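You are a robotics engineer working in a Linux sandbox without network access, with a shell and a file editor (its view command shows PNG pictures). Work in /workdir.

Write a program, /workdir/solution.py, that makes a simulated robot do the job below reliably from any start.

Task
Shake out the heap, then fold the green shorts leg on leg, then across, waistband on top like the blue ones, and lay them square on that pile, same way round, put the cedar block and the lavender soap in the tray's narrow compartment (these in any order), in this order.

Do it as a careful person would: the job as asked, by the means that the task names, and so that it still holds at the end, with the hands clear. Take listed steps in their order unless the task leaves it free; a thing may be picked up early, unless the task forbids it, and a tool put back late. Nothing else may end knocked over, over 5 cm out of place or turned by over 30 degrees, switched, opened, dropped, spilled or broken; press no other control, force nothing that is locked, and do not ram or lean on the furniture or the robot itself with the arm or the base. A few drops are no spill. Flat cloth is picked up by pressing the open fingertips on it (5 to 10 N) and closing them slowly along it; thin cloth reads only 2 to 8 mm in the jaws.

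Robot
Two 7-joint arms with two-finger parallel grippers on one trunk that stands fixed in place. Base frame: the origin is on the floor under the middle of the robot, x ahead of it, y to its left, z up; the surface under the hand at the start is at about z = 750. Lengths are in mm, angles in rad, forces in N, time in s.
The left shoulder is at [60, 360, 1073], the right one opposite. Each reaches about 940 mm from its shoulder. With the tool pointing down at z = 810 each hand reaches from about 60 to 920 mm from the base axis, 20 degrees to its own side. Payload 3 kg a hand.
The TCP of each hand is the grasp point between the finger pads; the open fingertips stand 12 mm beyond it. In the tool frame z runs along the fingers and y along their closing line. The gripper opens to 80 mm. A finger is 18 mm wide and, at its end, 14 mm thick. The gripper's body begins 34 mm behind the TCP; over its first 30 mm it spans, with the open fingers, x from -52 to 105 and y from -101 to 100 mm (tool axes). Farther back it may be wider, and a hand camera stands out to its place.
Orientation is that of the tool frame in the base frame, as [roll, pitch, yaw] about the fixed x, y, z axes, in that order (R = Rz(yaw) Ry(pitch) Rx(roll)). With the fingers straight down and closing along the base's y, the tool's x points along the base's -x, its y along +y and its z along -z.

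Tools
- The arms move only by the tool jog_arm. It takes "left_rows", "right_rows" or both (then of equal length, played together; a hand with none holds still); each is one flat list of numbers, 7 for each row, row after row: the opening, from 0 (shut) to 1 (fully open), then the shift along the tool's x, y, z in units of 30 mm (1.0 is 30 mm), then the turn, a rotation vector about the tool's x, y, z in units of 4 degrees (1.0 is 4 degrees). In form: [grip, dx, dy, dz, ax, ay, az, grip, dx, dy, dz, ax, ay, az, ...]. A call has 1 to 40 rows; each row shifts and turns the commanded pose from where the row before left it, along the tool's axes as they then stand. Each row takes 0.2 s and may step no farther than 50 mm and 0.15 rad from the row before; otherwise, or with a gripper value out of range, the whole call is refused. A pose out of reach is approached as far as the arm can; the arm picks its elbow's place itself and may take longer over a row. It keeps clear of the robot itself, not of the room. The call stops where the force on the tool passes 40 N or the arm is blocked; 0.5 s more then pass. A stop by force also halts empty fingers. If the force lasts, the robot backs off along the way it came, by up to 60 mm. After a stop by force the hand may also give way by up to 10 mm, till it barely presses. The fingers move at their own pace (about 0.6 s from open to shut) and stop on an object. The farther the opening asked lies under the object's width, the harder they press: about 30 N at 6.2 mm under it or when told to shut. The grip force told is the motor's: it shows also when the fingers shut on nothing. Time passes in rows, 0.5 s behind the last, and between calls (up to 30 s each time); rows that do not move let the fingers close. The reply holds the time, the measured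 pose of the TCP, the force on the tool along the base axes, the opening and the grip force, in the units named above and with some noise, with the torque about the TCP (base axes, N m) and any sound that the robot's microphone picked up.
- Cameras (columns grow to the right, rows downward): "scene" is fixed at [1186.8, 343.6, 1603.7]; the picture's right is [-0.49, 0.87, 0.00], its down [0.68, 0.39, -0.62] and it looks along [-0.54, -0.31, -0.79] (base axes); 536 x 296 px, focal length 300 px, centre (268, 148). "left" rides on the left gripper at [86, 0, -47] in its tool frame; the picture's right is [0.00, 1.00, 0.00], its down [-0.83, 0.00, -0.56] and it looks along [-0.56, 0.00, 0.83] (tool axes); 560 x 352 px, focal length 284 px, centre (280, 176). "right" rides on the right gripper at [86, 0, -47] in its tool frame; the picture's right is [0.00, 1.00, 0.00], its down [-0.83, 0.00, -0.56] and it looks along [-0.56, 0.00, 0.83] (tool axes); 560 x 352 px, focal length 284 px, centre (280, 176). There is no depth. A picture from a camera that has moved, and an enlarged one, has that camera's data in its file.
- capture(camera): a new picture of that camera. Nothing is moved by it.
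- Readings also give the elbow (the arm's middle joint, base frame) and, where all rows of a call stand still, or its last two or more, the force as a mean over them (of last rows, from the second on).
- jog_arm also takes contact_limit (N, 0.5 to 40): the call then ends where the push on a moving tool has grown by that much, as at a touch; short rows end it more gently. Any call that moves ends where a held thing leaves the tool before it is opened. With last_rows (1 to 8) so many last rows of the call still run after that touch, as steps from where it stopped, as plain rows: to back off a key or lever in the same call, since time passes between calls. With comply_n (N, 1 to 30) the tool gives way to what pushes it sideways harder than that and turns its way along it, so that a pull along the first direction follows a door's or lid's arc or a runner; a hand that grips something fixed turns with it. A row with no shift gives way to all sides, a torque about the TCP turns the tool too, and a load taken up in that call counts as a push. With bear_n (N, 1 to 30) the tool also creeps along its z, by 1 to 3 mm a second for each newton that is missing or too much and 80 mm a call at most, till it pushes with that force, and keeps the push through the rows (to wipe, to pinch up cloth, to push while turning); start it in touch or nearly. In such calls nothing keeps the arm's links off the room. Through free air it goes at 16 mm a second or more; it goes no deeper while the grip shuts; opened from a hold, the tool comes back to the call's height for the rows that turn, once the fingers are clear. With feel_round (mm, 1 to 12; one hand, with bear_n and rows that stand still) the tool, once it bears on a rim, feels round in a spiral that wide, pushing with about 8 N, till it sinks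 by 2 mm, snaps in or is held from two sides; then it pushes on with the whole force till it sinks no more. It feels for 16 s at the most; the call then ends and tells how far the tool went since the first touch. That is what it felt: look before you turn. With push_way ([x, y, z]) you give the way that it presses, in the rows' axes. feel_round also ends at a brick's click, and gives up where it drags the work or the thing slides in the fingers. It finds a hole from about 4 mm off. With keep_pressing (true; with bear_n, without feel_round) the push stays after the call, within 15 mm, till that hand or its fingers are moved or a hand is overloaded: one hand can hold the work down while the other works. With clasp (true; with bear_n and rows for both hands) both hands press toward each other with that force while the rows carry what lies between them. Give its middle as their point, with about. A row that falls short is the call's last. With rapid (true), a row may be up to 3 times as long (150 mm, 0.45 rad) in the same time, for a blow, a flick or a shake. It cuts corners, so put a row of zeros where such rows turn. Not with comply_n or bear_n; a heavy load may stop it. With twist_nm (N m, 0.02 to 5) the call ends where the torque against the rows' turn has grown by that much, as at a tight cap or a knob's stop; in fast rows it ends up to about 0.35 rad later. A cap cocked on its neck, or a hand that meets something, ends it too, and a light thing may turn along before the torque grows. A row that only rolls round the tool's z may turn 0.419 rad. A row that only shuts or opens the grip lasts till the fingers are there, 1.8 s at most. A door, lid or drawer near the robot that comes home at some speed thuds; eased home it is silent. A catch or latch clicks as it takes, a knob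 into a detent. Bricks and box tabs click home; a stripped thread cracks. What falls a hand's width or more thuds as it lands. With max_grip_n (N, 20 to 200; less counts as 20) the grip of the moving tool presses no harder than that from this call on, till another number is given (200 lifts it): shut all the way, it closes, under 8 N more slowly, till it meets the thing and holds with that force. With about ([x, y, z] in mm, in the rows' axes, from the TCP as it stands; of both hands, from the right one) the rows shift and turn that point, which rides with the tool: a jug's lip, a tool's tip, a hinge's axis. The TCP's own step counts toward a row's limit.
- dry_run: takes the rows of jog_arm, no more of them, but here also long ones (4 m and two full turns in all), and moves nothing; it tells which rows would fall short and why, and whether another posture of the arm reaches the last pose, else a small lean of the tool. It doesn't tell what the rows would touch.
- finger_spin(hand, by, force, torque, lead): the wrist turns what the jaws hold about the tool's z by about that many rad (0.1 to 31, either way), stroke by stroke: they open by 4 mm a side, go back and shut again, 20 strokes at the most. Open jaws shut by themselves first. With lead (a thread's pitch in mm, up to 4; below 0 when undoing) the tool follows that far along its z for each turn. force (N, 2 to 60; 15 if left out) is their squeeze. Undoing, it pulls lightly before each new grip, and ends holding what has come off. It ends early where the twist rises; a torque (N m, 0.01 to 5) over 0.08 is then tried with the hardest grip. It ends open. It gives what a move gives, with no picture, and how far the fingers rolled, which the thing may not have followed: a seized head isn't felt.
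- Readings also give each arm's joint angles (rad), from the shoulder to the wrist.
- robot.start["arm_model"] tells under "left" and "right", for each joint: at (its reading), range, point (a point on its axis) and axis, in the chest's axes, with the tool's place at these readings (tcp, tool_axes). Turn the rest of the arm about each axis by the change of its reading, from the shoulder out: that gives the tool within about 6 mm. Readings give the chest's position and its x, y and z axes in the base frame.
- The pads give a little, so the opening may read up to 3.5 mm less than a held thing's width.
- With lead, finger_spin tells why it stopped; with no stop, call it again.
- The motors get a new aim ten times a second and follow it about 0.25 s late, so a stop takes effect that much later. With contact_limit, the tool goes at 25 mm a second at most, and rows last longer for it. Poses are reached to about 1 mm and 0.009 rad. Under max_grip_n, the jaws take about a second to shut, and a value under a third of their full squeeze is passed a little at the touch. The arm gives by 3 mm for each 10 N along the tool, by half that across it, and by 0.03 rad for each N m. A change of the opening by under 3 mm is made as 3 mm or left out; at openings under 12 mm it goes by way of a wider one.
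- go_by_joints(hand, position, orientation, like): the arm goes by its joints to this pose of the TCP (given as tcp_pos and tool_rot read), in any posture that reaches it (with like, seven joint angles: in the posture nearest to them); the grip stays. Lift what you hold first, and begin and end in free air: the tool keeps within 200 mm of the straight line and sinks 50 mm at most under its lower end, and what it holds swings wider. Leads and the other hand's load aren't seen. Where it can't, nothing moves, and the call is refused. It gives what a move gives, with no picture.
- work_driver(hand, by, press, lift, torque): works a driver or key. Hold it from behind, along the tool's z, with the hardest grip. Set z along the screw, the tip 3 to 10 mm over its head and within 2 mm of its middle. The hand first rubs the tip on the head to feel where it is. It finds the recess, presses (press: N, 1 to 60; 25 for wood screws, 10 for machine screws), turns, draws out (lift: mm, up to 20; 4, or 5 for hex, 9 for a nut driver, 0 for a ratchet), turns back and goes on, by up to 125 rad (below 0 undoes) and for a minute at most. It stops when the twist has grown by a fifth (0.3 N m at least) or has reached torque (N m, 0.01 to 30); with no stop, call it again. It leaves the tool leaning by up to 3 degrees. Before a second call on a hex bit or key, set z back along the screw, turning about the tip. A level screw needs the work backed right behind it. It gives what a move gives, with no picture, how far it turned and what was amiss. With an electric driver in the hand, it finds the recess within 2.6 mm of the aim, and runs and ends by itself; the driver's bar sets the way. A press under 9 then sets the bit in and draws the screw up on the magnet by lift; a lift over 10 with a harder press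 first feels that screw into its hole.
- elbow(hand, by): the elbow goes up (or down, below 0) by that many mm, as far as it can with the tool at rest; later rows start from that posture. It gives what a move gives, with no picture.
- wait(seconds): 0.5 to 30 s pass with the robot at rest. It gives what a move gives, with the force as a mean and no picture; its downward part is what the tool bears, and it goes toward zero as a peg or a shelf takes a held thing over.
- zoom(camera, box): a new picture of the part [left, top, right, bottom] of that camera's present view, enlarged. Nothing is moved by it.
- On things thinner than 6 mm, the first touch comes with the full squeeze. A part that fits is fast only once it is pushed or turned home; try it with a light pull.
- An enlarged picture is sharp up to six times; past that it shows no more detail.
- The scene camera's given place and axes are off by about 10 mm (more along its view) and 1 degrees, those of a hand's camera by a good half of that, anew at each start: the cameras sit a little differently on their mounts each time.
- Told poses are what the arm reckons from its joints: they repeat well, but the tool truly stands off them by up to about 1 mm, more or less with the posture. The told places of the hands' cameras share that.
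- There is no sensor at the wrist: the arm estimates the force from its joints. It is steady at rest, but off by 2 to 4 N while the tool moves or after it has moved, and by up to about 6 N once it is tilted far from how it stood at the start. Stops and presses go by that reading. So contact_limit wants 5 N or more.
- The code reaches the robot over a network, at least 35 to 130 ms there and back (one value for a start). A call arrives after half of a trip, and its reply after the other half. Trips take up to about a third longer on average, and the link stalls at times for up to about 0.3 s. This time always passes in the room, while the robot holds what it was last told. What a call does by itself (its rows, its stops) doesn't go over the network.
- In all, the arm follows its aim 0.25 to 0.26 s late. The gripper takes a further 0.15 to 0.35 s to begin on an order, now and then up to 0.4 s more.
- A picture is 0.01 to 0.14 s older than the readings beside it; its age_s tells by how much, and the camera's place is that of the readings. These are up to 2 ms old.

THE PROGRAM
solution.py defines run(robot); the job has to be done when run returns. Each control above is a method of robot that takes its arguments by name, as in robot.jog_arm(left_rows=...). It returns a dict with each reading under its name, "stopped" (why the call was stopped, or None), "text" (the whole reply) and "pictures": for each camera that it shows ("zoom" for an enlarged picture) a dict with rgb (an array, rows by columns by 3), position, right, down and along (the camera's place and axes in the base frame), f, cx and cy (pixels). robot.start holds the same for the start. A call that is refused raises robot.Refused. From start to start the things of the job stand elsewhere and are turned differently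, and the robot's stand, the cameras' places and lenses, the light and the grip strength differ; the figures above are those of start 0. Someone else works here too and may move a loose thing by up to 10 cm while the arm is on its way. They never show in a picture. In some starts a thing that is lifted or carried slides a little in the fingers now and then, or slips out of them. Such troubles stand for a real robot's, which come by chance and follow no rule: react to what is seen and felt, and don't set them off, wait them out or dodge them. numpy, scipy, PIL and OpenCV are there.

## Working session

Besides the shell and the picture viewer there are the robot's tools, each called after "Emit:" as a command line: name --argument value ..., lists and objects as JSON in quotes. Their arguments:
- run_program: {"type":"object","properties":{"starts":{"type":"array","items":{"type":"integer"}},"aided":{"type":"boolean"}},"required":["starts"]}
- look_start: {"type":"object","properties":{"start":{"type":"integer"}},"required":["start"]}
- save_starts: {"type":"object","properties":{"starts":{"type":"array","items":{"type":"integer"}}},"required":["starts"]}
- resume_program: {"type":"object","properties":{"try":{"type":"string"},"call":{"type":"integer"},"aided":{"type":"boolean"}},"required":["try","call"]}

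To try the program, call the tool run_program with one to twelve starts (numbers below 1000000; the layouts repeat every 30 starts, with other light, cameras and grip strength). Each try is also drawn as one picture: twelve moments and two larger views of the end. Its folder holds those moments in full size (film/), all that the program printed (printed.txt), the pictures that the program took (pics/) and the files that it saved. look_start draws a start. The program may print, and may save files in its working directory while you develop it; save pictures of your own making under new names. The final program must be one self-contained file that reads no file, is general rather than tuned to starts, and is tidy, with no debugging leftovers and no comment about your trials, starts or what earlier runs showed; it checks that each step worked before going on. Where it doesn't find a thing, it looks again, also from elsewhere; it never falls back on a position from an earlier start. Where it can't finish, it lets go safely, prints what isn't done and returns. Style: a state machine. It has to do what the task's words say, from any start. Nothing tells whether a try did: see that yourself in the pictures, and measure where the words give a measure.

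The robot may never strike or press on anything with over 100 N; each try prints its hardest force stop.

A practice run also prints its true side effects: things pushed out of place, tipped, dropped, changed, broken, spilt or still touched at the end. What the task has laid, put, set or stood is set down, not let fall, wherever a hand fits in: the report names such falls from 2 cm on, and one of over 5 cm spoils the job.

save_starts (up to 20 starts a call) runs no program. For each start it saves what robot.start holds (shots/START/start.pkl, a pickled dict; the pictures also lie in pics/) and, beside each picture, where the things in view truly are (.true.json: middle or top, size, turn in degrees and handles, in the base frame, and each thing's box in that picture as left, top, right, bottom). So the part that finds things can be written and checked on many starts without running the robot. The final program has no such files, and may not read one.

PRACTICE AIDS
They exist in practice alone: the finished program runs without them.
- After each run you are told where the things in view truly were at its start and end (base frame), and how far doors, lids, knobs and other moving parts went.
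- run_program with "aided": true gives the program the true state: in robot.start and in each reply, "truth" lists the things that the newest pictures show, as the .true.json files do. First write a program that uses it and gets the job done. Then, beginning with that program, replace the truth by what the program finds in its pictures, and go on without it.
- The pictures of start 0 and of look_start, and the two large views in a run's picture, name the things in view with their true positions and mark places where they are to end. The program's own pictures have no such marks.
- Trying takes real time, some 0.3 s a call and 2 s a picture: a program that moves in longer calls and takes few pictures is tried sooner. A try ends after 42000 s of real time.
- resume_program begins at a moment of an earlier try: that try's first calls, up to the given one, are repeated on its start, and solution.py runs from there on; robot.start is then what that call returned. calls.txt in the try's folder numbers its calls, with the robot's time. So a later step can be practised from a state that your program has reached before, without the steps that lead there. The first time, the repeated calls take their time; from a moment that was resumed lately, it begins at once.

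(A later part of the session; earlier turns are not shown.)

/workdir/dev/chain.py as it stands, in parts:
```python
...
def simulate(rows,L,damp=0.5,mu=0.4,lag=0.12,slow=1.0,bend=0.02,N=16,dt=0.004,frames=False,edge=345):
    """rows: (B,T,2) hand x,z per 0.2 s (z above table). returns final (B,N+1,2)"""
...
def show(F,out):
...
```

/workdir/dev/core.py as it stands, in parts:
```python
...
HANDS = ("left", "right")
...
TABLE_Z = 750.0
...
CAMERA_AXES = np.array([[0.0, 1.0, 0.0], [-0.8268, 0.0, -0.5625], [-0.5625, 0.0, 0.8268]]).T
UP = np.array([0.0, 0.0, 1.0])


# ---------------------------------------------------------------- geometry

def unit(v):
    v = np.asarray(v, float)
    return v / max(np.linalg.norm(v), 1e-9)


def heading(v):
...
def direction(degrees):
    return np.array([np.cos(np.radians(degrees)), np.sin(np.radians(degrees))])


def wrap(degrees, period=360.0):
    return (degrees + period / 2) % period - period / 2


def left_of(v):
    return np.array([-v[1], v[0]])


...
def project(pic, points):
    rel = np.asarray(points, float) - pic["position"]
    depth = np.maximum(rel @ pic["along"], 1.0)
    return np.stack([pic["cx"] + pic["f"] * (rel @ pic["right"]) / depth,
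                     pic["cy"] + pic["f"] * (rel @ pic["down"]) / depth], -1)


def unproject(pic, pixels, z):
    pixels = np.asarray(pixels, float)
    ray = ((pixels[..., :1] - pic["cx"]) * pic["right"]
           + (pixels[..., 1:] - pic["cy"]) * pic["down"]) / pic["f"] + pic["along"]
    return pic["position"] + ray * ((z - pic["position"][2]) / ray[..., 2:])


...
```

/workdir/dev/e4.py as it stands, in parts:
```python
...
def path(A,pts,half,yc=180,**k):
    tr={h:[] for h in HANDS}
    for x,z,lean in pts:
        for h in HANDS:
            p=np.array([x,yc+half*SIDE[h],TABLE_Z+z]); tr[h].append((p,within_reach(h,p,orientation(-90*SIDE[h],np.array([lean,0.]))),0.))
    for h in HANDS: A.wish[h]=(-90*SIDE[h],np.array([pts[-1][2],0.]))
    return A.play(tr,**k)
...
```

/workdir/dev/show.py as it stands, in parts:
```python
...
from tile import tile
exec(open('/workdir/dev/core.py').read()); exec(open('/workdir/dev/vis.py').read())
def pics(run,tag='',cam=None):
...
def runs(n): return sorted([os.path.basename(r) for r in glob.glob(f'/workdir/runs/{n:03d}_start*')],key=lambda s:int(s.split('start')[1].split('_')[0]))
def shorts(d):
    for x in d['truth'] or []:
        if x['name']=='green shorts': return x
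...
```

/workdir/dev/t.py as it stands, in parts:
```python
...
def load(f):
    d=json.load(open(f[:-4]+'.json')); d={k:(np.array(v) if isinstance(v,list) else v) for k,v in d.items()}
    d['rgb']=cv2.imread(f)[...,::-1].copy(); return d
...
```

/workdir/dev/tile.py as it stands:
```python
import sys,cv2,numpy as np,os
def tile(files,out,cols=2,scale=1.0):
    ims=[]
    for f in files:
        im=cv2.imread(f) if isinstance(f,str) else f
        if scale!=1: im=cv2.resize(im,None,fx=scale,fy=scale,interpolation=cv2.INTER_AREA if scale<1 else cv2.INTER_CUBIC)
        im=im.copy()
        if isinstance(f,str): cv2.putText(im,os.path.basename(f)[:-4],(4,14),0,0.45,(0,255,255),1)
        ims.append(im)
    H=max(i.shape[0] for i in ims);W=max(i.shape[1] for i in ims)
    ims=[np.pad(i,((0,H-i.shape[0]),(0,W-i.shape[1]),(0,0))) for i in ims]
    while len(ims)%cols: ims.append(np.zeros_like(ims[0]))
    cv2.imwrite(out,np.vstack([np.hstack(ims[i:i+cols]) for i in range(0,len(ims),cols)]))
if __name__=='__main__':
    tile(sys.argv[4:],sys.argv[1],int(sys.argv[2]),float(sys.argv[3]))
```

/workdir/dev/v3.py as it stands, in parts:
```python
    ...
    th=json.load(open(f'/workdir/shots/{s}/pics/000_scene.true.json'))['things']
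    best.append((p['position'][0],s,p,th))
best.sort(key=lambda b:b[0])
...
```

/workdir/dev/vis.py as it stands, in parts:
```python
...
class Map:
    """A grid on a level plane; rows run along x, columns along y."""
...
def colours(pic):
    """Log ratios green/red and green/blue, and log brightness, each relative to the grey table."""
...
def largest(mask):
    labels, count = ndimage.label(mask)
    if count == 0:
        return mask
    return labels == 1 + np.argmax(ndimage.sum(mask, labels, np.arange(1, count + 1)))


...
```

```bash
cd /workdir; cat > dev/cal.py <<'E'


def remounted(pic, error):
    """The picture with its camera shifted (mm) and turned (degrees) in the camera's own axes."""
    axes = np.stack([pic["right"], pic["down"], pic["along"]], 1).astype(float)
    turned = axes @ Rotation.from_rotvec(np.radians(error[3:])).as_matrix()
    return dict(pic, position=pic["position"] + axes @ error[:3],
                right=turned[:, 0], down=turned[:, 1], along=turned[:, 2])


def rays(pic, pixels):
    ways = unproject(pic, pixels, TABLE_Z) - pic["position"]
    return ways / np.linalg.norm(ways, axis=-1, keepdims=True)


def common_marks(first, second):
    """Pixels of the same marks in two pictures, matched in their views from above."""
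    grid = Map(330, 960, -680, 380, 1.5)
    views, seen = [], True
    for pic in (first, second):
        light = np.log(pic["rgb"].astype(np.float32).mean(2) + 15.0)
        clear = np.ones_like(light)
        clear[int(0.82 * len(clear)):] = 0.0
        view = grid.view(pic, light, TABLE_Z + 15.0)
        views.append(cv2.GaussianBlur(view, (0, 0), 1.0) - cv2.GaussianBlur(view, (0, 0), 6.0))
        seen = seen & (grid.view(pic, clear, TABLE_Z + 15.0) > 0.99)
    half, search = 10, 20
    seen = ndimage.binary_erosion(seen, np.ones((1, 2 * half + 15)))
    seen = ndimage.binary_erosion(seen, np.ones((2 * half + 15, 1)))
    seen[:half + search], seen[-half - search - 1:] = False, False
    seen[:, :half + search], seen[:, -half - search - 1:] = False, False
    spots = cv2.goodFeaturesToTrack(views[0], 250, 0.004, 9, mask=seen.astype(np.uint8), blockSize=9)
    pairs = []
    for col, row in [] if spots is None else spots[:, 0].astype(int):
        patch, field = (view[row - r:row + r + 1, col - r:col + r + 1]
                        for view, r in zip(views, (half, half + search)))
        score = cv2.matchTemplate(field, patch, cv2.TM_CCOEFF_NORMED)
        i, j = np.unravel_index(np.argmax(score), score.shape)
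        if score[i, j] < 0.75 or min(i, j) < 3 or max(i, j) > 2 * search - 3:
            continue
        rivals = score.copy()
        rivals[i - 3:i + 4, j - 3:j + 4] = -1.0
        if rivals.max() < score[i, j] - 0.06:
            peak = [k + 0.5 * (a - c) / (a - 2 * b + c) for k, (a, b, c) in
                    ((i, score[i - 1:i + 2, j]), (j, score[i, j - 1:j + 2]))]
            pairs.append([(row, col), np.add((row - search, col - search), peak)])
    xy = grid.origin + np.reshape(pairs, (-1, 2, 2)) * grid.cell
    points = np.concatenate([xy, np.full((len(xy), 2, 1), TABLE_Z + 15.0)], 2)
    return project(first, points[:, 0]), project(second, points[:, 1])


def mount_errors(views):
    """How each hand's camera sits off its told place: rays to the same mark have to meet."""
    links = [(a, b, *common_marks(views[a][1], views[b][1]))
             for a in range(len(views)) for b in range(a)]
    spread = np.tile([4.0, 4.0, 4.0, 0.5, 0.5, 0.5], 2)

    def misfit(errors):
        pics = [remounted(pic, errors.reshape(2, 6)[HANDS.index(hand)]) for hand, pic in views]
        misses = [errors / spread]
        for a, b, here, there in links:
            normal = np.cross(rays(pics[a], here), rays(pics[b], there))
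            normal /= np.maximum(np.linalg.norm(normal, axis=1, keepdims=True), 0.05)
            misses.append(normal @ (pics[a]["position"] - pics[b]["position"]))
        return np.concatenate(misses)

    errors = np.zeros(12)
    for scale in (5.0, 1.0):
        errors = optimize.least_squares(misfit, errors, loss="cauchy", f_scale=scale, x_scale=spread).x
    return dict(zip(HANDS, errors.reshape(2, 6)))
E
cat > dev/tcal.py <<'E'
exec(open('/workdir/dev/show.py').read()); exec(open('/workdir/dev/cal.py').read())
import time
ims=[]
for r in runs(8):
    s=int(r.split('start')[1]); st=pickle.load(open(f'/workdir/shots/{s}/start.pkl','rb'))
    ds=[d for d in pics(r) if d['pic']['f']<300]
    views=[(d['cam'],d['pic']) for d in ds]
    t=time.time(); e=mount_errors(views); t=time.time()-t
    e2=mount_errors(views+[(h,st['pictures'][h]) for h in HANDS])
    print(s,round(t,1),[len(common_marks(views[a][1],views[b][1])[0]) for a in range(6) for b in range(a)],'\n  ',e['left'].round(1),e['right'].round(1),'\n  ',e2['left'].round(1),e2['right'].round(1))
    pickle.dump(e2,open(f'/workdir/runs/{r}/cal.pkl','wb'))
    G=Map(700,900,-420,-80,0.9); row=[]
    for k in (0,1,3,4,5):
        h,p=views[k]; p=remounted(p,e2[h]); im=G.view(p,p['rgb'],773)[...,::-1].copy()
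        for x in ds[-1]['truth']:
            if x['name'] in('cedar block','lavender soap'):
                u=direction(x['yaw']); v=left_of(u); c=np.array(x['centre'][:2]); Q=np.array([c+a*u*x['size'][0]/2+b*v*x['size'][1]/2 for a,b in((1,1),(1,-1),(-1,-1),(-1,1))])
                cv2.polylines(im,[(((Q-G.origin)/G.cell)[:,::-1]*16).astype(np.int32)],True,(0,255,0),1,cv2.LINE_AA,4)
        ims.append(im)
tile(ims[:35],'/workdir/dev/v.png',5)
E
python3 dev/tcal.py
```

```text
0 1.1 [4, 25, 10, 7, 12, 10, 29, 4, 27, 5, 6, 9, 11, 6, 5] 
   [-0.2 -2.7 -3.   0.   0.4  0.5] [ -4.6  -4.1 -12.3   0.8  -0.4   0.3] 
   [-1.  -2.  -2.2  0.1  0.4  0.4] [ -5.   -3.8 -11.7   0.8  -0.3   0.2]
2 1.1 [6, 44, 8, 7, 9, 11, 35, 6, 28, 8, 8, 12, 12, 18, 13] 
   [-4.2  1.7  5.6 -0.1 -0.1  0. ] [ 1.2  3.2  6.8 -0.1  0.  -0.2] 
   [-3.5  0.1  5.3 -0.3 -0.2  0.1] [ 2.8  5.7  6.   0.2 -0.1 -0.1]
3 1.1 [3, 29, 9, 2, 10, 9, 23, 8, 19, 7, 2, 10, 12, 15, 7] 
   [ 2.4 -2.2  1.2  0.4 -0.2  0.1] [-0.8  2.7 -7.6 -0.1  0.1  0.1] 
   [ 2.7 -4.5  1.1  0.2 -0.2  0.1] [-1.   3.9 -7.3 -0.   0.2  0.2]
5 1.1 [7, 50, 11, 8, 19, 14, 44, 12, 32, 9, 5, 14, 16, 11, 9] 
   [-3.2  1.8 -0.6 -0.6 -0.2  0.4] [-7.6 -6.8 -5.  -0.4 -0.3 -0.4] 
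   [-3.1  1.5 -0.7 -0.6 -0.2  0.4] [-6.3 -4.4 -5.5 -0.1 -0.5 -0.3]
8 1.1 [5, 47, 3, 6, 15, 11, 38, 10, 29, 12, 10, 15, 9, 25, 12] 
   [-2.5  0.8  9.1  0.3 -0.6  0.3] [ 2.2 -3.2 -4.2  0.2 -0.3  0. ] 
   [-3.5  2.   5.1  0.3 -0.5  0.2] [ 0.6 -4.5 -7.5 -0.  -0.2 -0.1]
10 1.1 [4, 49, 7, 3, 10, 7, 47, 4, 28, 6, 7, 9, 11, 16, 9] 
   [ 2.6  0.  -9.7 -0.1  0.1 -0.1] [ 8.3  2.7  0.8 -0.4  0.   0.2] 
   [  2.1   1.  -10.2   0.1   0.1  -0.1] [ 7.9  2.9  2.1 -0.3  0.   0.3]
11 1.1 [9, 40, 13, 8, 12, 13, 49, 11, 33, 8, 9, 10, 16, 23, 11] 
   [-4.2  3.6 -1.5 -0.2  0.2 -0.3] [ 4.  -2.4 -2.3 -0.1 -0.6  0.4] 
   [-3.4  2.8 -2.2 -0.3  0.2 -0.3] [ 4.  -2.  -3.3 -0.1 -0.6  0.4]
13 1.1 [6, 41, 13, 5, 11, 9, 36, 11, 26, 14, 12, 12, 17, 20, 15] 
   [ 1.3 -2.6 -1.6  0.   0.3 -0.6] [ 4.1  0.8  2.3 -0.8  0.1 -0.4] 
   [ 1.7 -4.4 -3.5 -0.2  0.3 -0.6] [ 4.3  1.6  0.1 -0.8  0.1 -0.3]
17 1.1 [7, 41, 14, 5, 8, 9, 32, 7, 30, 8, 9, 13, 12, 10, 7] 
   [-0.1  2.   1.3 -0.4  0.   0.6] [ 3.7  1.1  6.5 -0.5 -0.1 -0.6] 
   [-0.4  0.9  2.3 -0.4  0.   0.6] [ 3.7  2.6  7.9 -0.3 -0.1 -0.5]
23 1.1 [2, 33, 8, 5, 10, 4, 24, 6, 22, 8, 9, 14, 6, 20, 4] 
   [ 1.5 -5.1  2.9 -0.   0.6  0.4] [ 0.  -0.7 -2.9  0.4 -0.2  0.5] 
   [ 1.5 -4.7  1.6 -0.1  0.6  0.3] [ 0.   1.5 -5.   0.6 -0.2  0.5]
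26 1.2 [6, 32, 8, 8, 17, 15, 28, 9, 26, 6, 6, 12, 10, 18, 6] 
   [-3.1  5.  -3.   0.5 -0.1  0.2] [-1.6 -4.3 -0.8  0.2 -0.  -0.1] 
   [-2.7  5.5 -2.1  0.6 -0.1  0.3] [-1.8 -4.8 -0.6  0.1 -0.  -0.3]
29 1.1 [13, 50, 10, 8, 17, 10, 35, 18, 39, 14, 8, 15, 13, 17, 13] 
   [ 4.7  4.6 -2.   0.  -0.2  0.4] [ 0.5  0.8  9.9 -0.  -0.1 -0.3] 
   [ 4.7  3.8 -3.5 -0.1 -0.2  0.5] [-1.1  0.8  8.9 -0.1  0.1 -0.2]
```

View /workdir/dev/v.png

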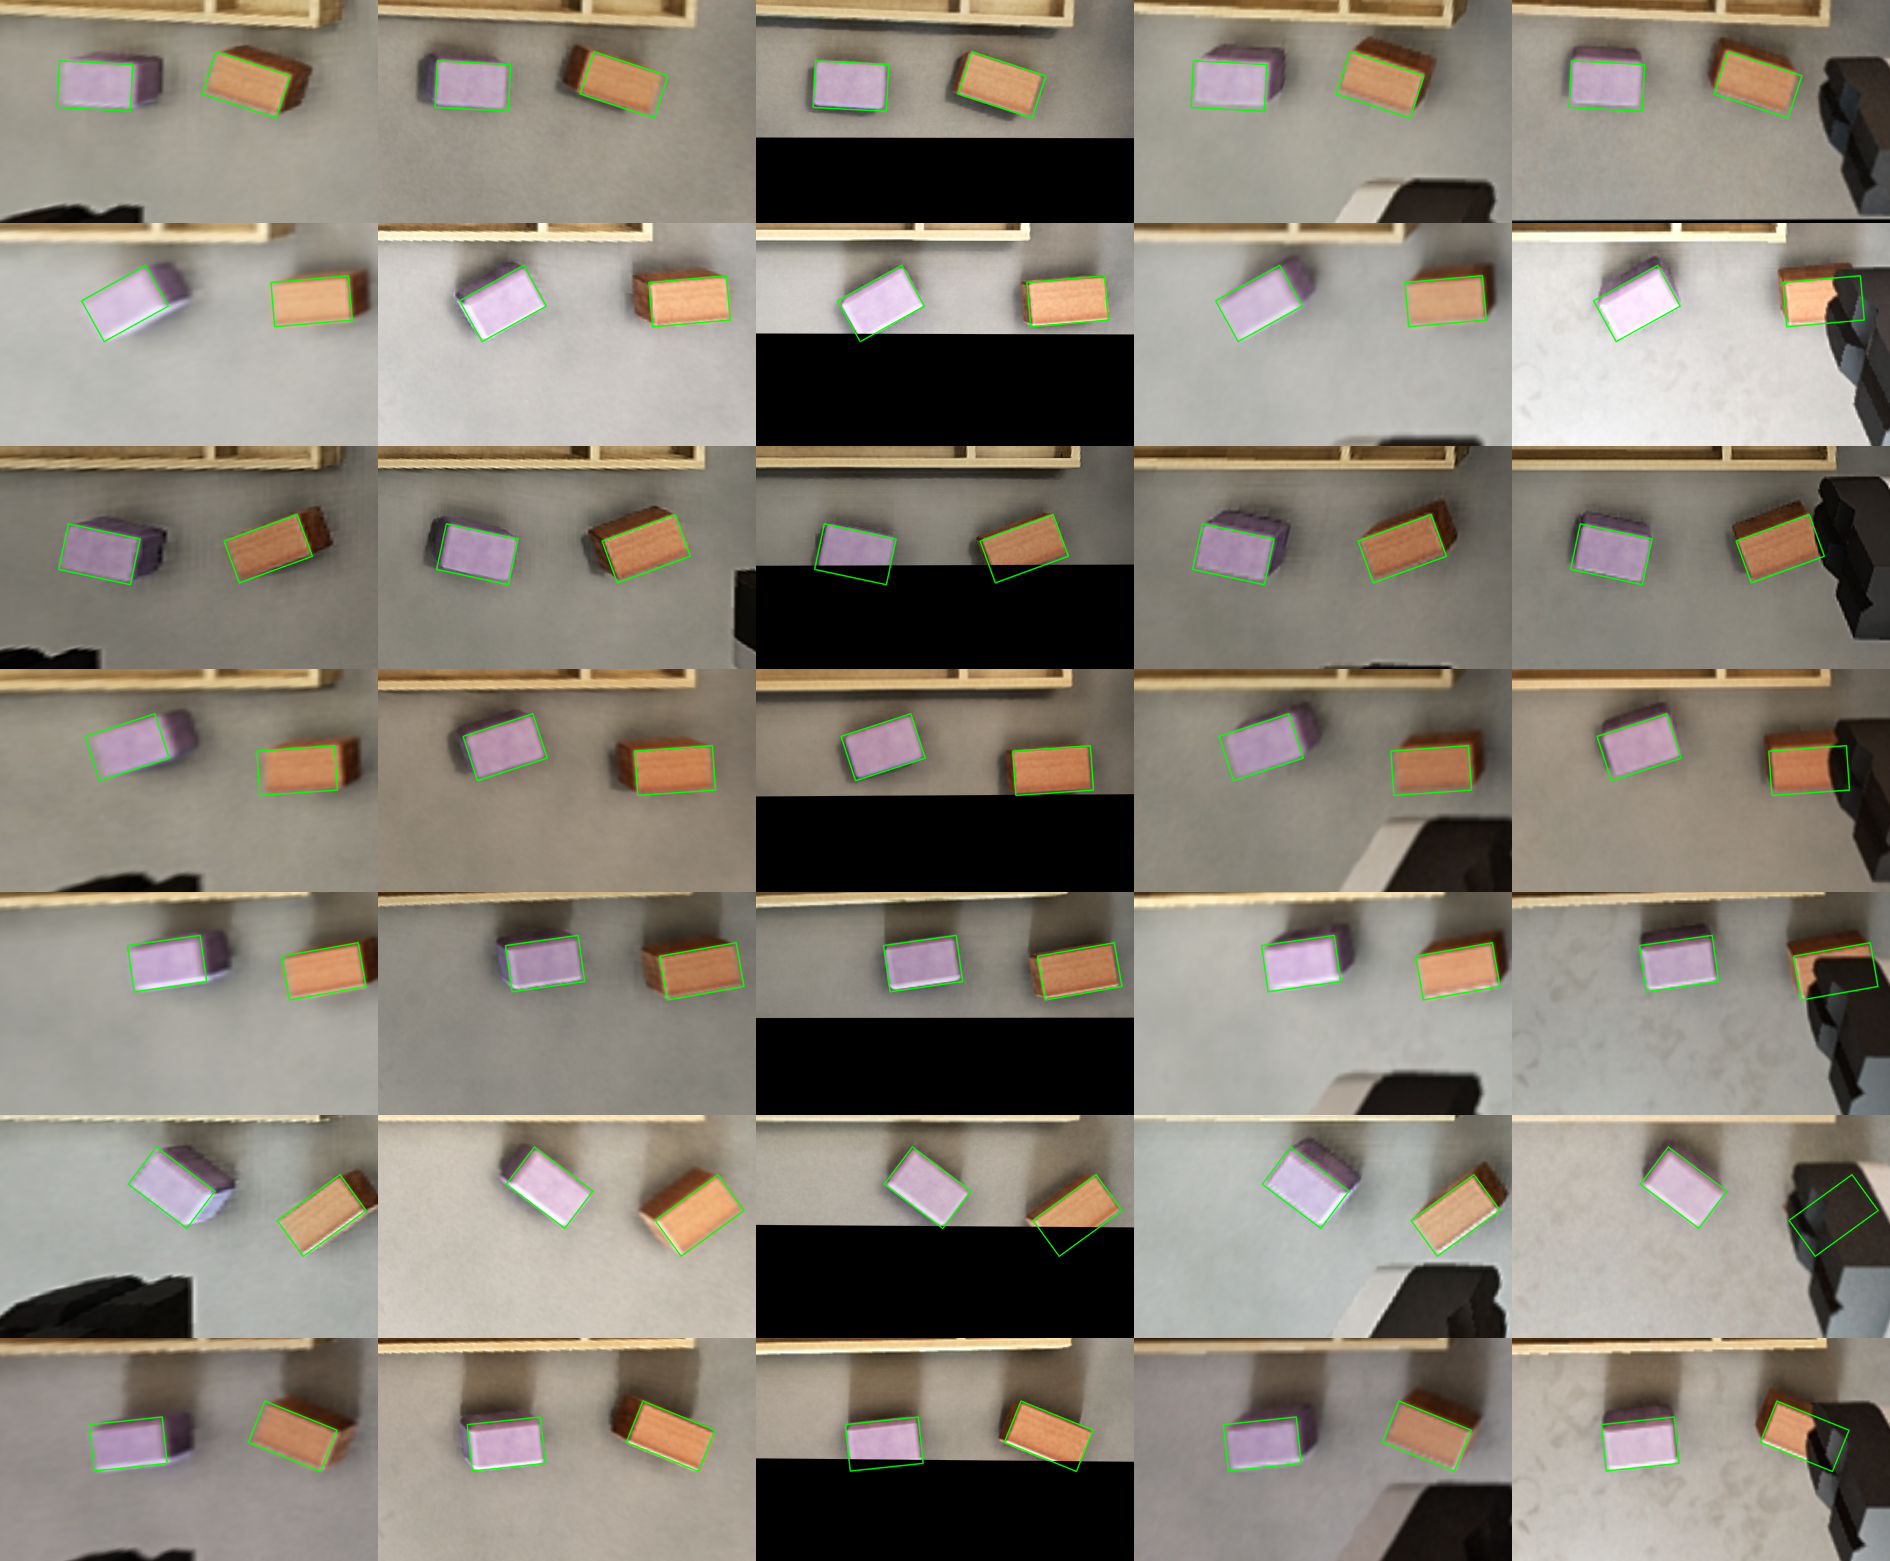

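```bash
cd /workdir; cat > dev/v4.py <<'E'
exec(open('/workdir/dev/show.py').read()); exec(open('/workdir/dev/cal.py').read())
ims=[]
for r in runs(8)[:12:2]:
    ds=[d for d in pics(r) if d['pic']['f']<300]
    for k in (4,5):
        p=ds[k]['pic']; c=colours(p); ims.append(p['rgb'][...,::-1]); ims.append(np.clip(np.dstack([128-c[...,1]*300,128+c[...,2]*60,128-c[...,0]*300]),0,255).astype('u1'))
tile(ims,'/workdir/dev/v.png',4,0.8)
E
python3 dev/v4.py
```

```text
(no output)
```

View /workdir/dev/v.png

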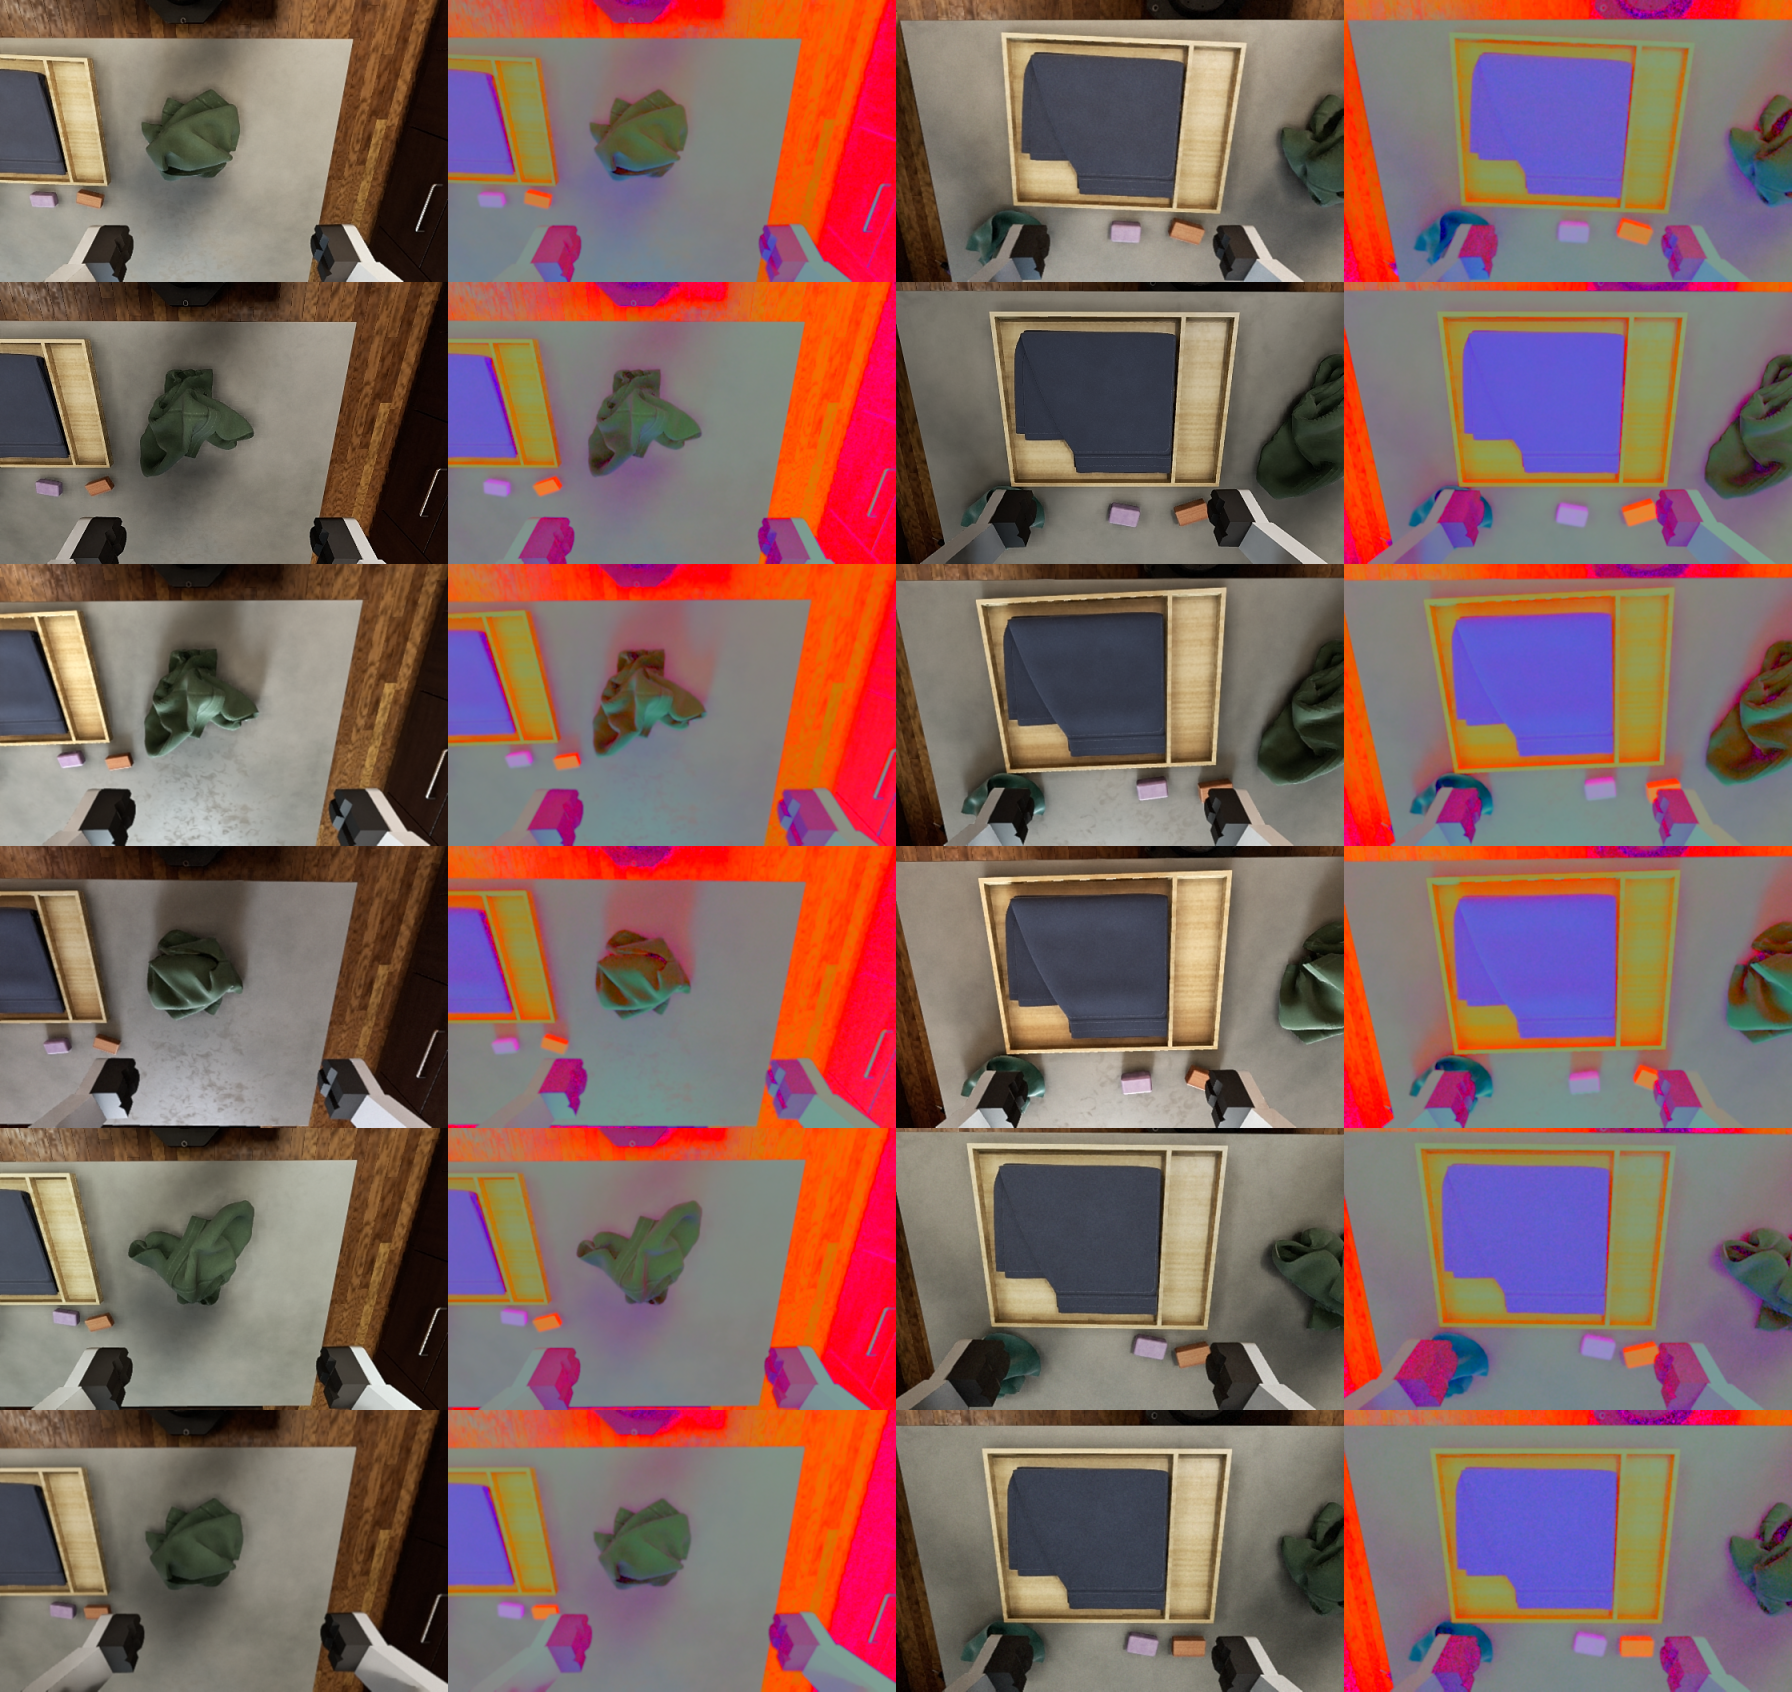

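```bash
cd /workdir; cat > dev/col2.py <<'E'
exec(open('/workdir/dev/show.py').read()); exec(open('/workdir/dev/cal.py').read())
D=[]
for r in runs(8): D+=[d['pic'] for d in pics(r,'cal',"left")]
for r in runs(6): D+=[d['pic'] for d in pics(r,'lookHH',"left") if d['pic']['f']<300 and shorts(d) and shorts(d)['centre'][2]>700][-1:]
for r in runs(7): D+=[d['pic'] for d in pics(r,'look',"left") if d['pic']['f']<300]
X=[];Y=[];rng=np.random.default_rng(0)
for p in D:
    c=colours(p); H,W=c.shape[:2]; uv=np.stack(np.meshgrid(np.arange(W)+.5,np.arange(H)+.5),-1); P=unproject(p,uv,755)
    ok=(P[...,0]>405)&(P[...,0]<950)&(P[...,1]>-80)&(P[...,1]<430)&(uv[...,1]<280)
    g=(0.45*c[...,0]+0.55*c[...,1]>0.085)&(c[...,0]>-0.12)&ok
    g=cv2.morphologyEx(g.astype('u1'),cv2.MORPH_OPEN,np.ones((3,3),'u1')); g=ndimage.binary_fill_holes(largest(cv2.morphologyEx(g,cv2.MORPH_CLOSE,np.ones((5,5),'u1'))>0))
    a=c[ndimage.binary_erosion(g,iterations=3)]; dist=ndimage.distance_transform_edt(~g); b=c[ok&(dist>4)&(dist<30)]
    for z,y in((a,1),(b,0)):
        if len(z): X.append(z[rng.choice(len(z),2500)]); Y+=[y]*2500
X=np.vstack(X);Y=np.array(Y); np.savez('/workdir/dev/col.npz',X=X,Y=Y)
ims=[]
for lo,hi in((-4,-2.2),(-2.2,-1.7),(-1.7,-1.2),(-1.2,-.7),(-.7,-.3),(-.3,1)):
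    im=np.zeros((400,400,3)); s=(X[:,2]>lo)&(X[:,2]<=hi)
    for y,ch in((1,1),(0,2)):
        h=np.histogram2d(X[s&(Y==y),1],X[s&(Y==y),0],100,[[-.4,.8],[-.5,.7]])[0]; im[...,ch]=cv2.resize(np.log1p(h)*60,(400,400),interpolation=0)
    im=np.clip(im,0,255).astype('u1'); 
    for v in np.arange(-.4,.8,.2):
        cv2.line(im,(0,int((v+.4)/1.2*400)),(400,int((v+.4)/1.2*400)),(200 if abs(v)<.01 else 70,50,0)); cv2.line(im,(int((v+.5)/1.2*400),0),(int((v+.5)/1.2*400),400),(200 if abs(v)<.01 else 70,50,0))
    cv2.putText(im,f'{lo}..{hi} x:G/R y:G/B',(5,15),0,.5,(255,255,255)); ims.append(im)
tile(ims,'/workdir/dev/v.png',3)
E
python3 dev/col2.py
```

```text
(no output)
```

View /workdir/dev/v.png

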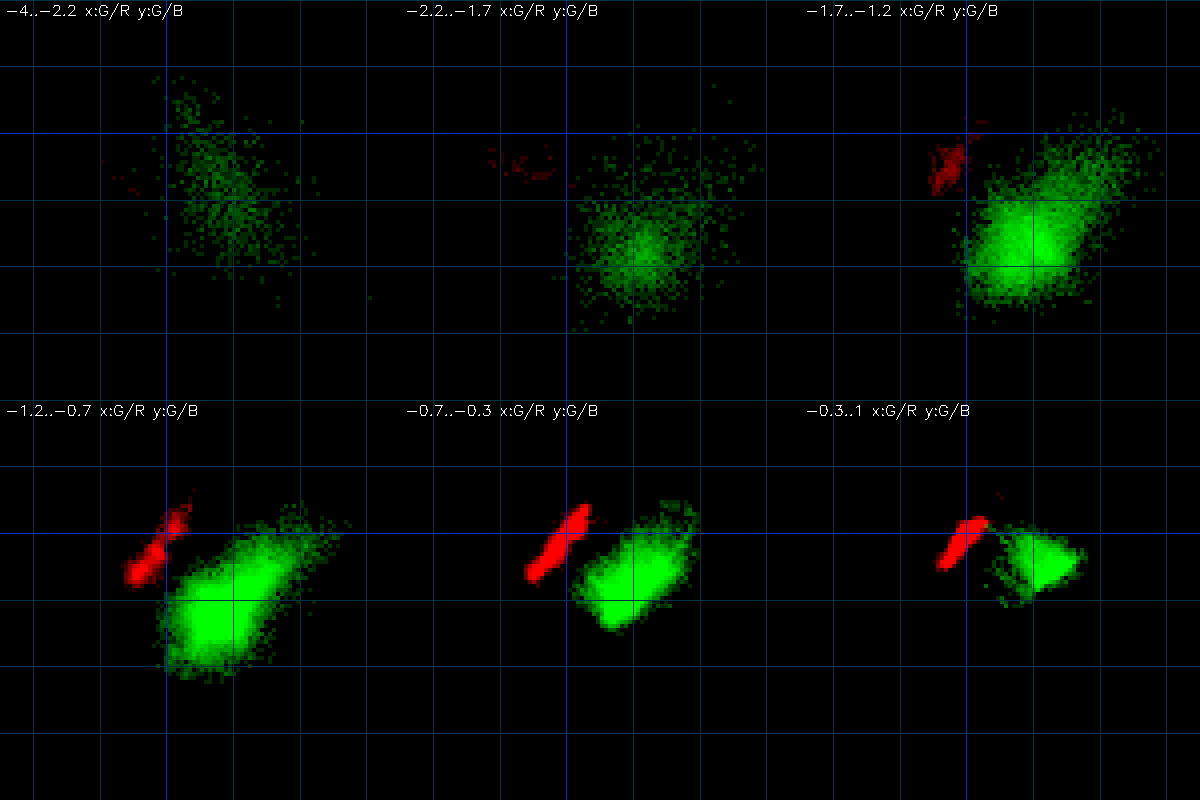

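```bash
cd /workdir; cat > dev/vis.py <<'E'


# ---------------------------------------------------------------- seeing

class Map:
    """A grid on a level plane; rows run along x, columns along y."""

    def __init__(self, x0, x1, y0, y1, cell):
        self.origin, self.cell = np.array([x0, y0], float), float(cell)
        self.xy = np.stack(np.meshgrid(np.arange(x0, x1, cell), np.arange(y0, y1, cell), indexing="ij"), -1)

    def view(self, pic, layer, z, outside=0.0):
        """A layer of the picture as it lies on the plane at height z."""
        points = np.concatenate([self.xy, np.full(self.xy.shape[:2] + (1,), z)], -1)
        pixels = (project(pic, points) - 0.5).astype(np.float32)
        return cv2.remap(layer, pixels[..., 0], pixels[..., 1], cv2.INTER_LINEAR,
                         borderMode=cv2.BORDER_CONSTANT, borderValue=outside)

    def outline(self, mask):
        contours = cv2.findContours(mask.astype(np.uint8), cv2.RETR_EXTERNAL, cv2.CHAIN_APPROX_NONE)[0]
        return self.origin + max(contours, key=cv2.contourArea)[:, 0, ::-1] * self.cell

    def area(self, mask):
        return mask.sum() * self.cell ** 2

    def opened(self, mask, width):
        size = int(width / self.cell) | 1
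        return cv2.morphologyEx(mask.astype(np.uint8), cv2.MORPH_OPEN, np.ones((size, size), np.uint8)) > 0


class Frame:
    """A place and a heading on the table."""

    def __init__(self, origin, yaw):
        self.origin, self.yaw = np.array(origin[:2], float), float(yaw)
        self.axes = np.stack([direction(yaw), direction(yaw + 90.0)])

    def world(self, local):
        return self.origin + np.asarray(local, float) @ self.axes

    def local(self, world):
        return (np.asarray(world, float)[..., :2] - self.origin) @ self.axes.T


class Box(Frame):
    """A box that stands on the table; its size is along its heading, across it and up."""

    def __init__(self, origin, yaw, size):
        super().__init__(origin, yaw)
        self.size = np.array(size, float)

    def corners(self):
        return self.world(np.array([[1, 1], [-1, 1], [-1, -1], [1, -1]]) * self.size[:2] / 2)

    def distance(self, points):
        return np.linalg.norm(np.maximum(abs(self.local(points)) - self.size[:2] / 2, 0.0), axis=-1)


def colours(pic):
    """Log ratios green/red and green/blue, and log brightness, each relative to the grey table."""
    logs = np.log(cv2.GaussianBlur(pic["rgb"].astype(np.float32), (0, 0), 0.7) + 6.0)
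    layers = np.dstack([logs[..., 1] - logs[..., 0], logs[..., 1] - logs[..., 2], logs[..., 1]])
    some = layers[::4, ::4].reshape(-1, 3)
    grey = some[(abs(some[:, 0] + 0.02) < 0.1) & (abs(some[:, 1] - 0.06) < 0.12) & (some[:, 2] > 4.4)]
    table = np.median(grey, 0) if len(grey) > 200 else np.array([-0.02, 0.07, 5.0])
    return layers - table.astype(np.float32)


def likeness(pic, stuff):
    """Above zero where the picture has that stuff's colour, in warm light or in cool."""
    red, blue, light = np.moveaxis(colours(pic), -1, 0)
    green, warm = 0.6 * red + 0.4 * blue, blue - red
    tests = {"green": (green - 0.07, red + 0.01),
             "blue": (-warm - 0.17, -0.3 - light, 0.03 - green),
             "pine": (warm + 0.35 * light - 0.15,),
             "cedar": (warm - 0.27, -green - 0.025, light + 1.6),
             "soap": (-green - 0.08, -warm + 0.02, light + 1.1),
             "table": (0.38 - warm, light + 1.15)}
    return np.min(tests[stuff], 0)


def largest(mask):
    labels, count = ndimage.label(mask)
    if count == 0:
        return mask
    return labels == 1 + np.argmax(np.bincount(labels.ravel())[1:])


def coloured(grid, pic, stuff, z):
    return grid.opened(grid.view(pic, likeness(pic, stuff), z, -1.0) > 0, 5.0)


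def cloth_mask(grid, pic, z):
    return ndimage.binary_fill_holes(largest(coloured(grid, pic, "green", z)))


def rectangle(points):
    """The smallest rectangle round the points, headed within 45 degrees of the base's x."""
    yaw = wrap(cv2.minAreaRect(points.astype(np.float32))[2], 90.0)
    frame = Frame([0.0, 0.0], yaw)
    low, high = frame.local(points).min(0), frame.local(points).max(0)
    return Box(frame.world((low + high) / 2), yaw, [*(high - low), 0.0])


def find_table(pic):
    """The x of the table's near edge and the y of its left edge."""
    grid = Map(220, 900, -100, 760, 2)
    top = largest(grid.opened(coloured(grid, pic, "table", TABLE_Z), 30.0))
    if grid.area(top) < 1e5:
        return None
    near = np.percentile(np.argmax(top, 0)[top.sum(0) > 100], 25)
    left = np.percentile((top.shape[1] - np.argmax(top[:, ::-1], 1))[top.sum(1) > 100], 75)
    return grid.origin + np.array([near, left]) * grid.cell


def find_tray(pic, near):
    grid = Map(near + 4, near + 620, -820, 60, 1.5)
    z = TABLE_Z + TRAY[2]
    wood = grid.view(pic, likeness(pic, "pine"), z, -1.0) > 0
    filled = ndimage.binary_fill_holes(wood | coloured(grid, pic, "blue", z) | coloured(grid, pic, "green", z))
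    tray = largest(grid.opened(filled, 8.0))
    for _ in range(2):
        if grid.area(tray) < 0.7 * TRAY[0] * TRAY[1]:
            return None
        whole = rectangle(grid.outline(largest(grid.opened(tray, 150.0))))
        tray &= whole.distance(grid.xy) < 4.0
    seen = rectangle(grid.outline(tray))
    if np.abs(seen.size[:2] - TRAY[:2]).max() > 22.0:
        return None
    return Box(seen.origin, seen.yaw, TRAY)


def find_pile(pic, tray):
    """The top pair's frame: at the corner of its waistband and its middle fold, x toward the waistband."""
    grid = Map(tray.origin[0] - 220, tray.origin[0] + 220, tray.origin[1] - 270, tray.origin[1] + 270, 1)
    blue = largest(coloured(grid, pic, "blue", PILE_Z) & (tray.distance(grid.xy) == 0))
    if grid.area(blue) < 0.6 * FOLDED[0] * FOLDED[1]:
        return None
    seen = rectangle(grid.outline(blue))
    return Frame(seen.world(seen.size[:2] / 2), seen.yaw)


def find_block(pic, name, grid, allowed, floor=TABLE_Z):
    """Fits the block's box to each patch of its colour and returns the best fit, if it is good."""
    size = np.array(BLOCKS[name][1])
    labels, count = ndimage.label(coloured(grid, pic, BLOCKS[name][0], floor + size[2]) & allowed)
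    ways = np.stack([direction(a) for a in range(0, 360, 10)], 1)
    eye, shrink = pic["position"][:2], 1.0 - size[2] / (pic["position"][2] - floor)
    best = (3.0, None)
    for patch in (labels == n + 1 for n in range(count)):
        if not 0.6 < grid.area(patch) / (size[0] * size[1]) < 2.6:
            continue
        outline = grid.outline(patch)
        extent = (outline @ ways).max(0)

        def misfit(pose):
            top = Box(pose[:2], pose[2], size).corners()
            return (np.vstack([top, eye + (top - eye) * shrink]) @ ways).max(0) - 1.0 - extent

        for yaw in (0.0, 45.0, 90.0, 135.0):
            fit = optimize.least_squares(misfit, [*outline.mean(0), yaw], loss="soft_l1", f_scale=2.0)
            if np.std(fit.fun) + 0.4 * abs(np.mean(fit.fun)) < best[0]:
                best = np.std(fit.fun) + 0.4 * abs(np.mean(fit.fun)), Box(fit.x[:2], fit.x[2], size)
    return best[1]
E
python3 - <<'E'
s=open('/workdir/dev/core.py').read()
s=s.replace('''UP = np.array([0.0, 0.0, 1.0])
''','''UP = np.array([0.0, 0.0, 1.0])
UPRIGHT = np.zeros(2)

TRAY = np.array([340.0, 440.0, 24.0])
TRAY_FLOOR = 6.0
NARROW_AT = 169.0          # from the tray's middle to that of its narrow compartment
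PILE_Z = TABLE_Z + 36.0
FOLDED = np.array([265.0, 285.0])
BLOCKS = {"cedar block": ("cedar", (70.0, 40.0, 22.0)), "lavender soap": ("soap", (66.0, 42.0, 24.0))}
''')
open('/workdir/dev/core.py','w').write(s)
E
cat > dev/troom.py <<'E'
exec(open('/workdir/dev/show.py').read()); exec(open('/workdir/dev/cal.py').read())
np.set_printoptions(suppress=True,linewidth=200)
for r in runs(8):
    e=pickle.load(open(f'/workdir/runs/{r}/cal.pkl','rb')); ds=[d for d in pics(r) if d['pic']['f']<300]
    P=[remounted(d['pic'],e[d['cam']]) for d in ds]; T={}
    for d in ds:
        for x in d['truth']:
            if x['name'] not in T or x.get('centre',[0,0,0])[2]>T[x['name']].get('centre',[0,0,0])[2]: T[x['name']]=x
    tb=find_table(P[4]); tr=find_tray(P[5],tb[0]); out=[r[9:],tb]
    if tr:
        t=T['pine linen tray']; out+=['tray',(tr.origin-t['centre'][:2]).round(),round(tr.yaw-t['yaw']-90,1)]
        pl=find_pile(P[5],tr); t=T['folded blue shorts']; out+=['pile',pl.local(t['centre']).round(),round(pl.yaw-t['yaw']-90,1)]
        G=Map(tb[0]+10,1000,-700,300,1.5)
        for n in BLOCKS:
            out.append(n[:3])
            for k in (1,3,4,5):
                b=find_block(P[k],n,G,tr.distance(G.xy)>3); out.append(b and '%.0f,%.0f,%.0f'%(*(b.origin-T[n]['centre'][:2]),wrap(b.yaw-T[n]['yaw'],180)))
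    print(*out)
E
time python3 dev/troom.py
```

```text
0 [342. 502.] tray [-1. -0.] -0.4 pile [-127. -155.] -0.7 ced -1,-2,2 -1,-2,1 -2,0,-1 -3,-2,1 lav -1,-2,3 -1,-1,-0 None None
2 [338. 504.] tray [5. 0.] 1.0 pile [-132. -156.] 0.0 ced 1,2,1 -0,2,0 -0,-1,-4 None lav None -2,2,1 None None
3 [340. 500.] tray [0. 1.] 0.0 pile [-129. -157.] -1.3 ced -0,2,1 None -1,-1,-2 -0,1,0 lav -1,2,2 None None -1,1,0
5 [342. 502.] tray [1. 0.] -0.2 pile [-128. -157.] -0.7 ced -0,1,0 -0,-0,1 -1,2,-2 None lav None -0,1,-1 None None
8 [340. 500.] tray [ 1. -2.] 0.4 pile [-130. -155.] -0.7 ced -1,1,2 -1,-1,1 -1,-1,-0 None lav None -1,-1,-0 None None
10 [342. 502.] tray [-0. -0.] 0.0 pile [-130. -154.] -1.0 ced -1,3,2 None -2,-0,-3 None lav None -1,0,3 None None
11 [342. 502.] tray [ 0. -1.] -0.0 pile [-130. -156.] -1.3 ced -1,2,-0 -3,1,4 -3,1,-1 None lav None None None None
13 [336. 504.] tray [ 3. -1.] 0.0 pile [-130. -156.] -1.0 ced 0,3,1 -1,2,1 0,0,-2 None lav 1,1,3 -3,0,11 None 1,1,0
17 [342. 500.] tray [ 0. -3.] 0.0 pile [-128. -154.] -1.3 ced -1,-2,1 -1,-2,1 -1,-2,-2 None lav None -2,-2,2 None -1,-2,0
23 [392. 452.] tray [ 0. -0.] 0.3 pile [-129. -157.] -1.0 ced 0,-1,-0 None -0,-0,-2 -0,0,-1 lav -1,-1,1 None None None
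26 [340. 500.] tray [ 0. -2.] 0.0 pile [-127. -154.] -1.3 ced -1,-4,0 0,-3,2 None -1,-2,0 lav -1,-4,2 -0,-3,-0 None None
29 [338. 502.] tray [-0.  0.] -0.0 pile [-129. -156.] -1.2 ced None -3,0,3 -2,-0,0 -2,1,1 lav -1,1,-1 -2,1,1 None None
real	0m6.015s
user	0m5.605s
sys	0m0.746s
```

```bash
cd /workdir; cat > dev/chopt2.py <<'E'
import sys; sys.path.insert(0,'/workdir/dev')
from chain import *
rng=np.random.default_rng(0)
def rows(p):
    x0,x1,z0,z1,x2,z2,x3,z3,x4,z4=p
    r=[(x0,z0)]+[(x0+(x1-x0)*(i+1)/NF,z0+(z1-z0)*(i+1)/NF) for i in range(NF)]+[(x2,z2),(x3,z3),(x4,z4)]
    a=np.array(r[-1]); b=np.array([0,22]); r+=[tuple(a+(b-a)*(i+1)/3) for i in range(3)]
    return np.array(r)
c=np.array([(l,d,m,s) for l in(262,245,190) for d,m,s in((0.3,0.4,1.0),(1.5,0.7,1.0),(0.3,0.7,1.2),(1.5,0.4,1.2))])
def evaluate(ps):
    R=np.array([rows(p) for p in ps]); n=len(c); T=lambda k:np.tile(c[:,k],len(ps))
    P,first=simulate(R.repeat(n,0),T(0),T(1),T(2),0.12,T(3),N=9,dt=0.005,edge=-1000,bend=0.04)
    short=T(0)-(P[:,-1,0]-P[:,0,0])
    cost=(np.maximum(short-8,0)/2+np.maximum(35-np.nan_to_num(first[:,0]),0)+np.maximum(T(0)+15-first[:,1],0)/4).reshape(-1,n).mean(1)
    st=np.linalg.norm(np.diff(R,axis=1),axis=2); cost+=np.maximum(st-MAXS,0).sum(1)+np.maximum(R[:,:,0].max(1)-XM,0)+np.maximum(-110-R[:,0,0],0)+np.maximum(275-R[:,0,1],0)
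    return cost,first.reshape(-1,n,3),short.reshape(-1,n)
for NF,MAXS,XM in((2,120,160),(3,100,200),(2,140,200)):
    m=np.array([-70,XM-10,290,280,150,200,130,130,90,80.]); s=np.full(10,25.)
    for it in range(14):
        ps=m+s*rng.standard_normal((60,10)); cost=evaluate(ps)[0]; e=ps[np.argsort(cost)[:10]]; m=e.mean(0); s=0.5*s+0.6*e.std(0)
    cost,f,sh=evaluate([m]); print(NF,MAXS,XM,cost,'\n',f[0].round().T[:2],sh.round()); print(rows(m).round().tolist())
E
time python3 dev/chopt2.py
```

```text
2 120 160 [14.25666096] 
 [[ 53.  21.  51.  33.  57.  39.  50.  41.  37.  37.  -1.  11.]
 [300. 229. 280. 253. 291. 259. 261. 249. 220. 220. 155. 175.]] [[ 4. 61.  3.  4.  5.  3.  3.  5. 10.  4. 46. 22.]]
[[-76.0, 307.0], [41.0, 318.0], [157.0, 328.0], [146.0, 230.0], [143.0, 117.0], [92.0, 93.0], [61.0, 69.0], [31.0, 46.0], [0.0, 22.0]]
3 100 200 [15.48024582] 
 [[ 56.  24.  23.  15.  58.  43.  28.  26.  20.  30.   7.  13.]
 [308. 277. 261. 248. 286. 279. 244. 245. 197. 212. 166. 183.]] [[ 4.  3. 12.  6.  5.  3. 13.  7. 18.  4. 27. 11.]]
[[-92.0, 312.0], [5.0, 308.0], [102.0, 304.0], [200.0, 301.0], [160.0, 213.0], [159.0, 118.0], [101.0, 126.0], [67.0, 91.0], [34.0, 57.0], [0.0, 22.0]]
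2 140 200 [0.40007101] 
 [[ 74.  42.  68.  51.  75.  58.  67.  56.  69.  62.  30.  36.]
 [338. 291. 313. 300. 323. 303. 292. 287. 252. 255. 205. 215.]] [[4. 3. 3. 4. 5. 3. 3. 5. 5. 4. 6. 5.]]
[[-75.0, 314.0], [61.0, 321.0], [197.0, 329.0], [150.0, 217.0], [151.0, 84.0], [101.0, 83.0], [67.0, 63.0], [34.0, 42.0], [0.0, 22.0]]
real	2m53.819s
user	2m53.474s
sys	0m0.326s
```

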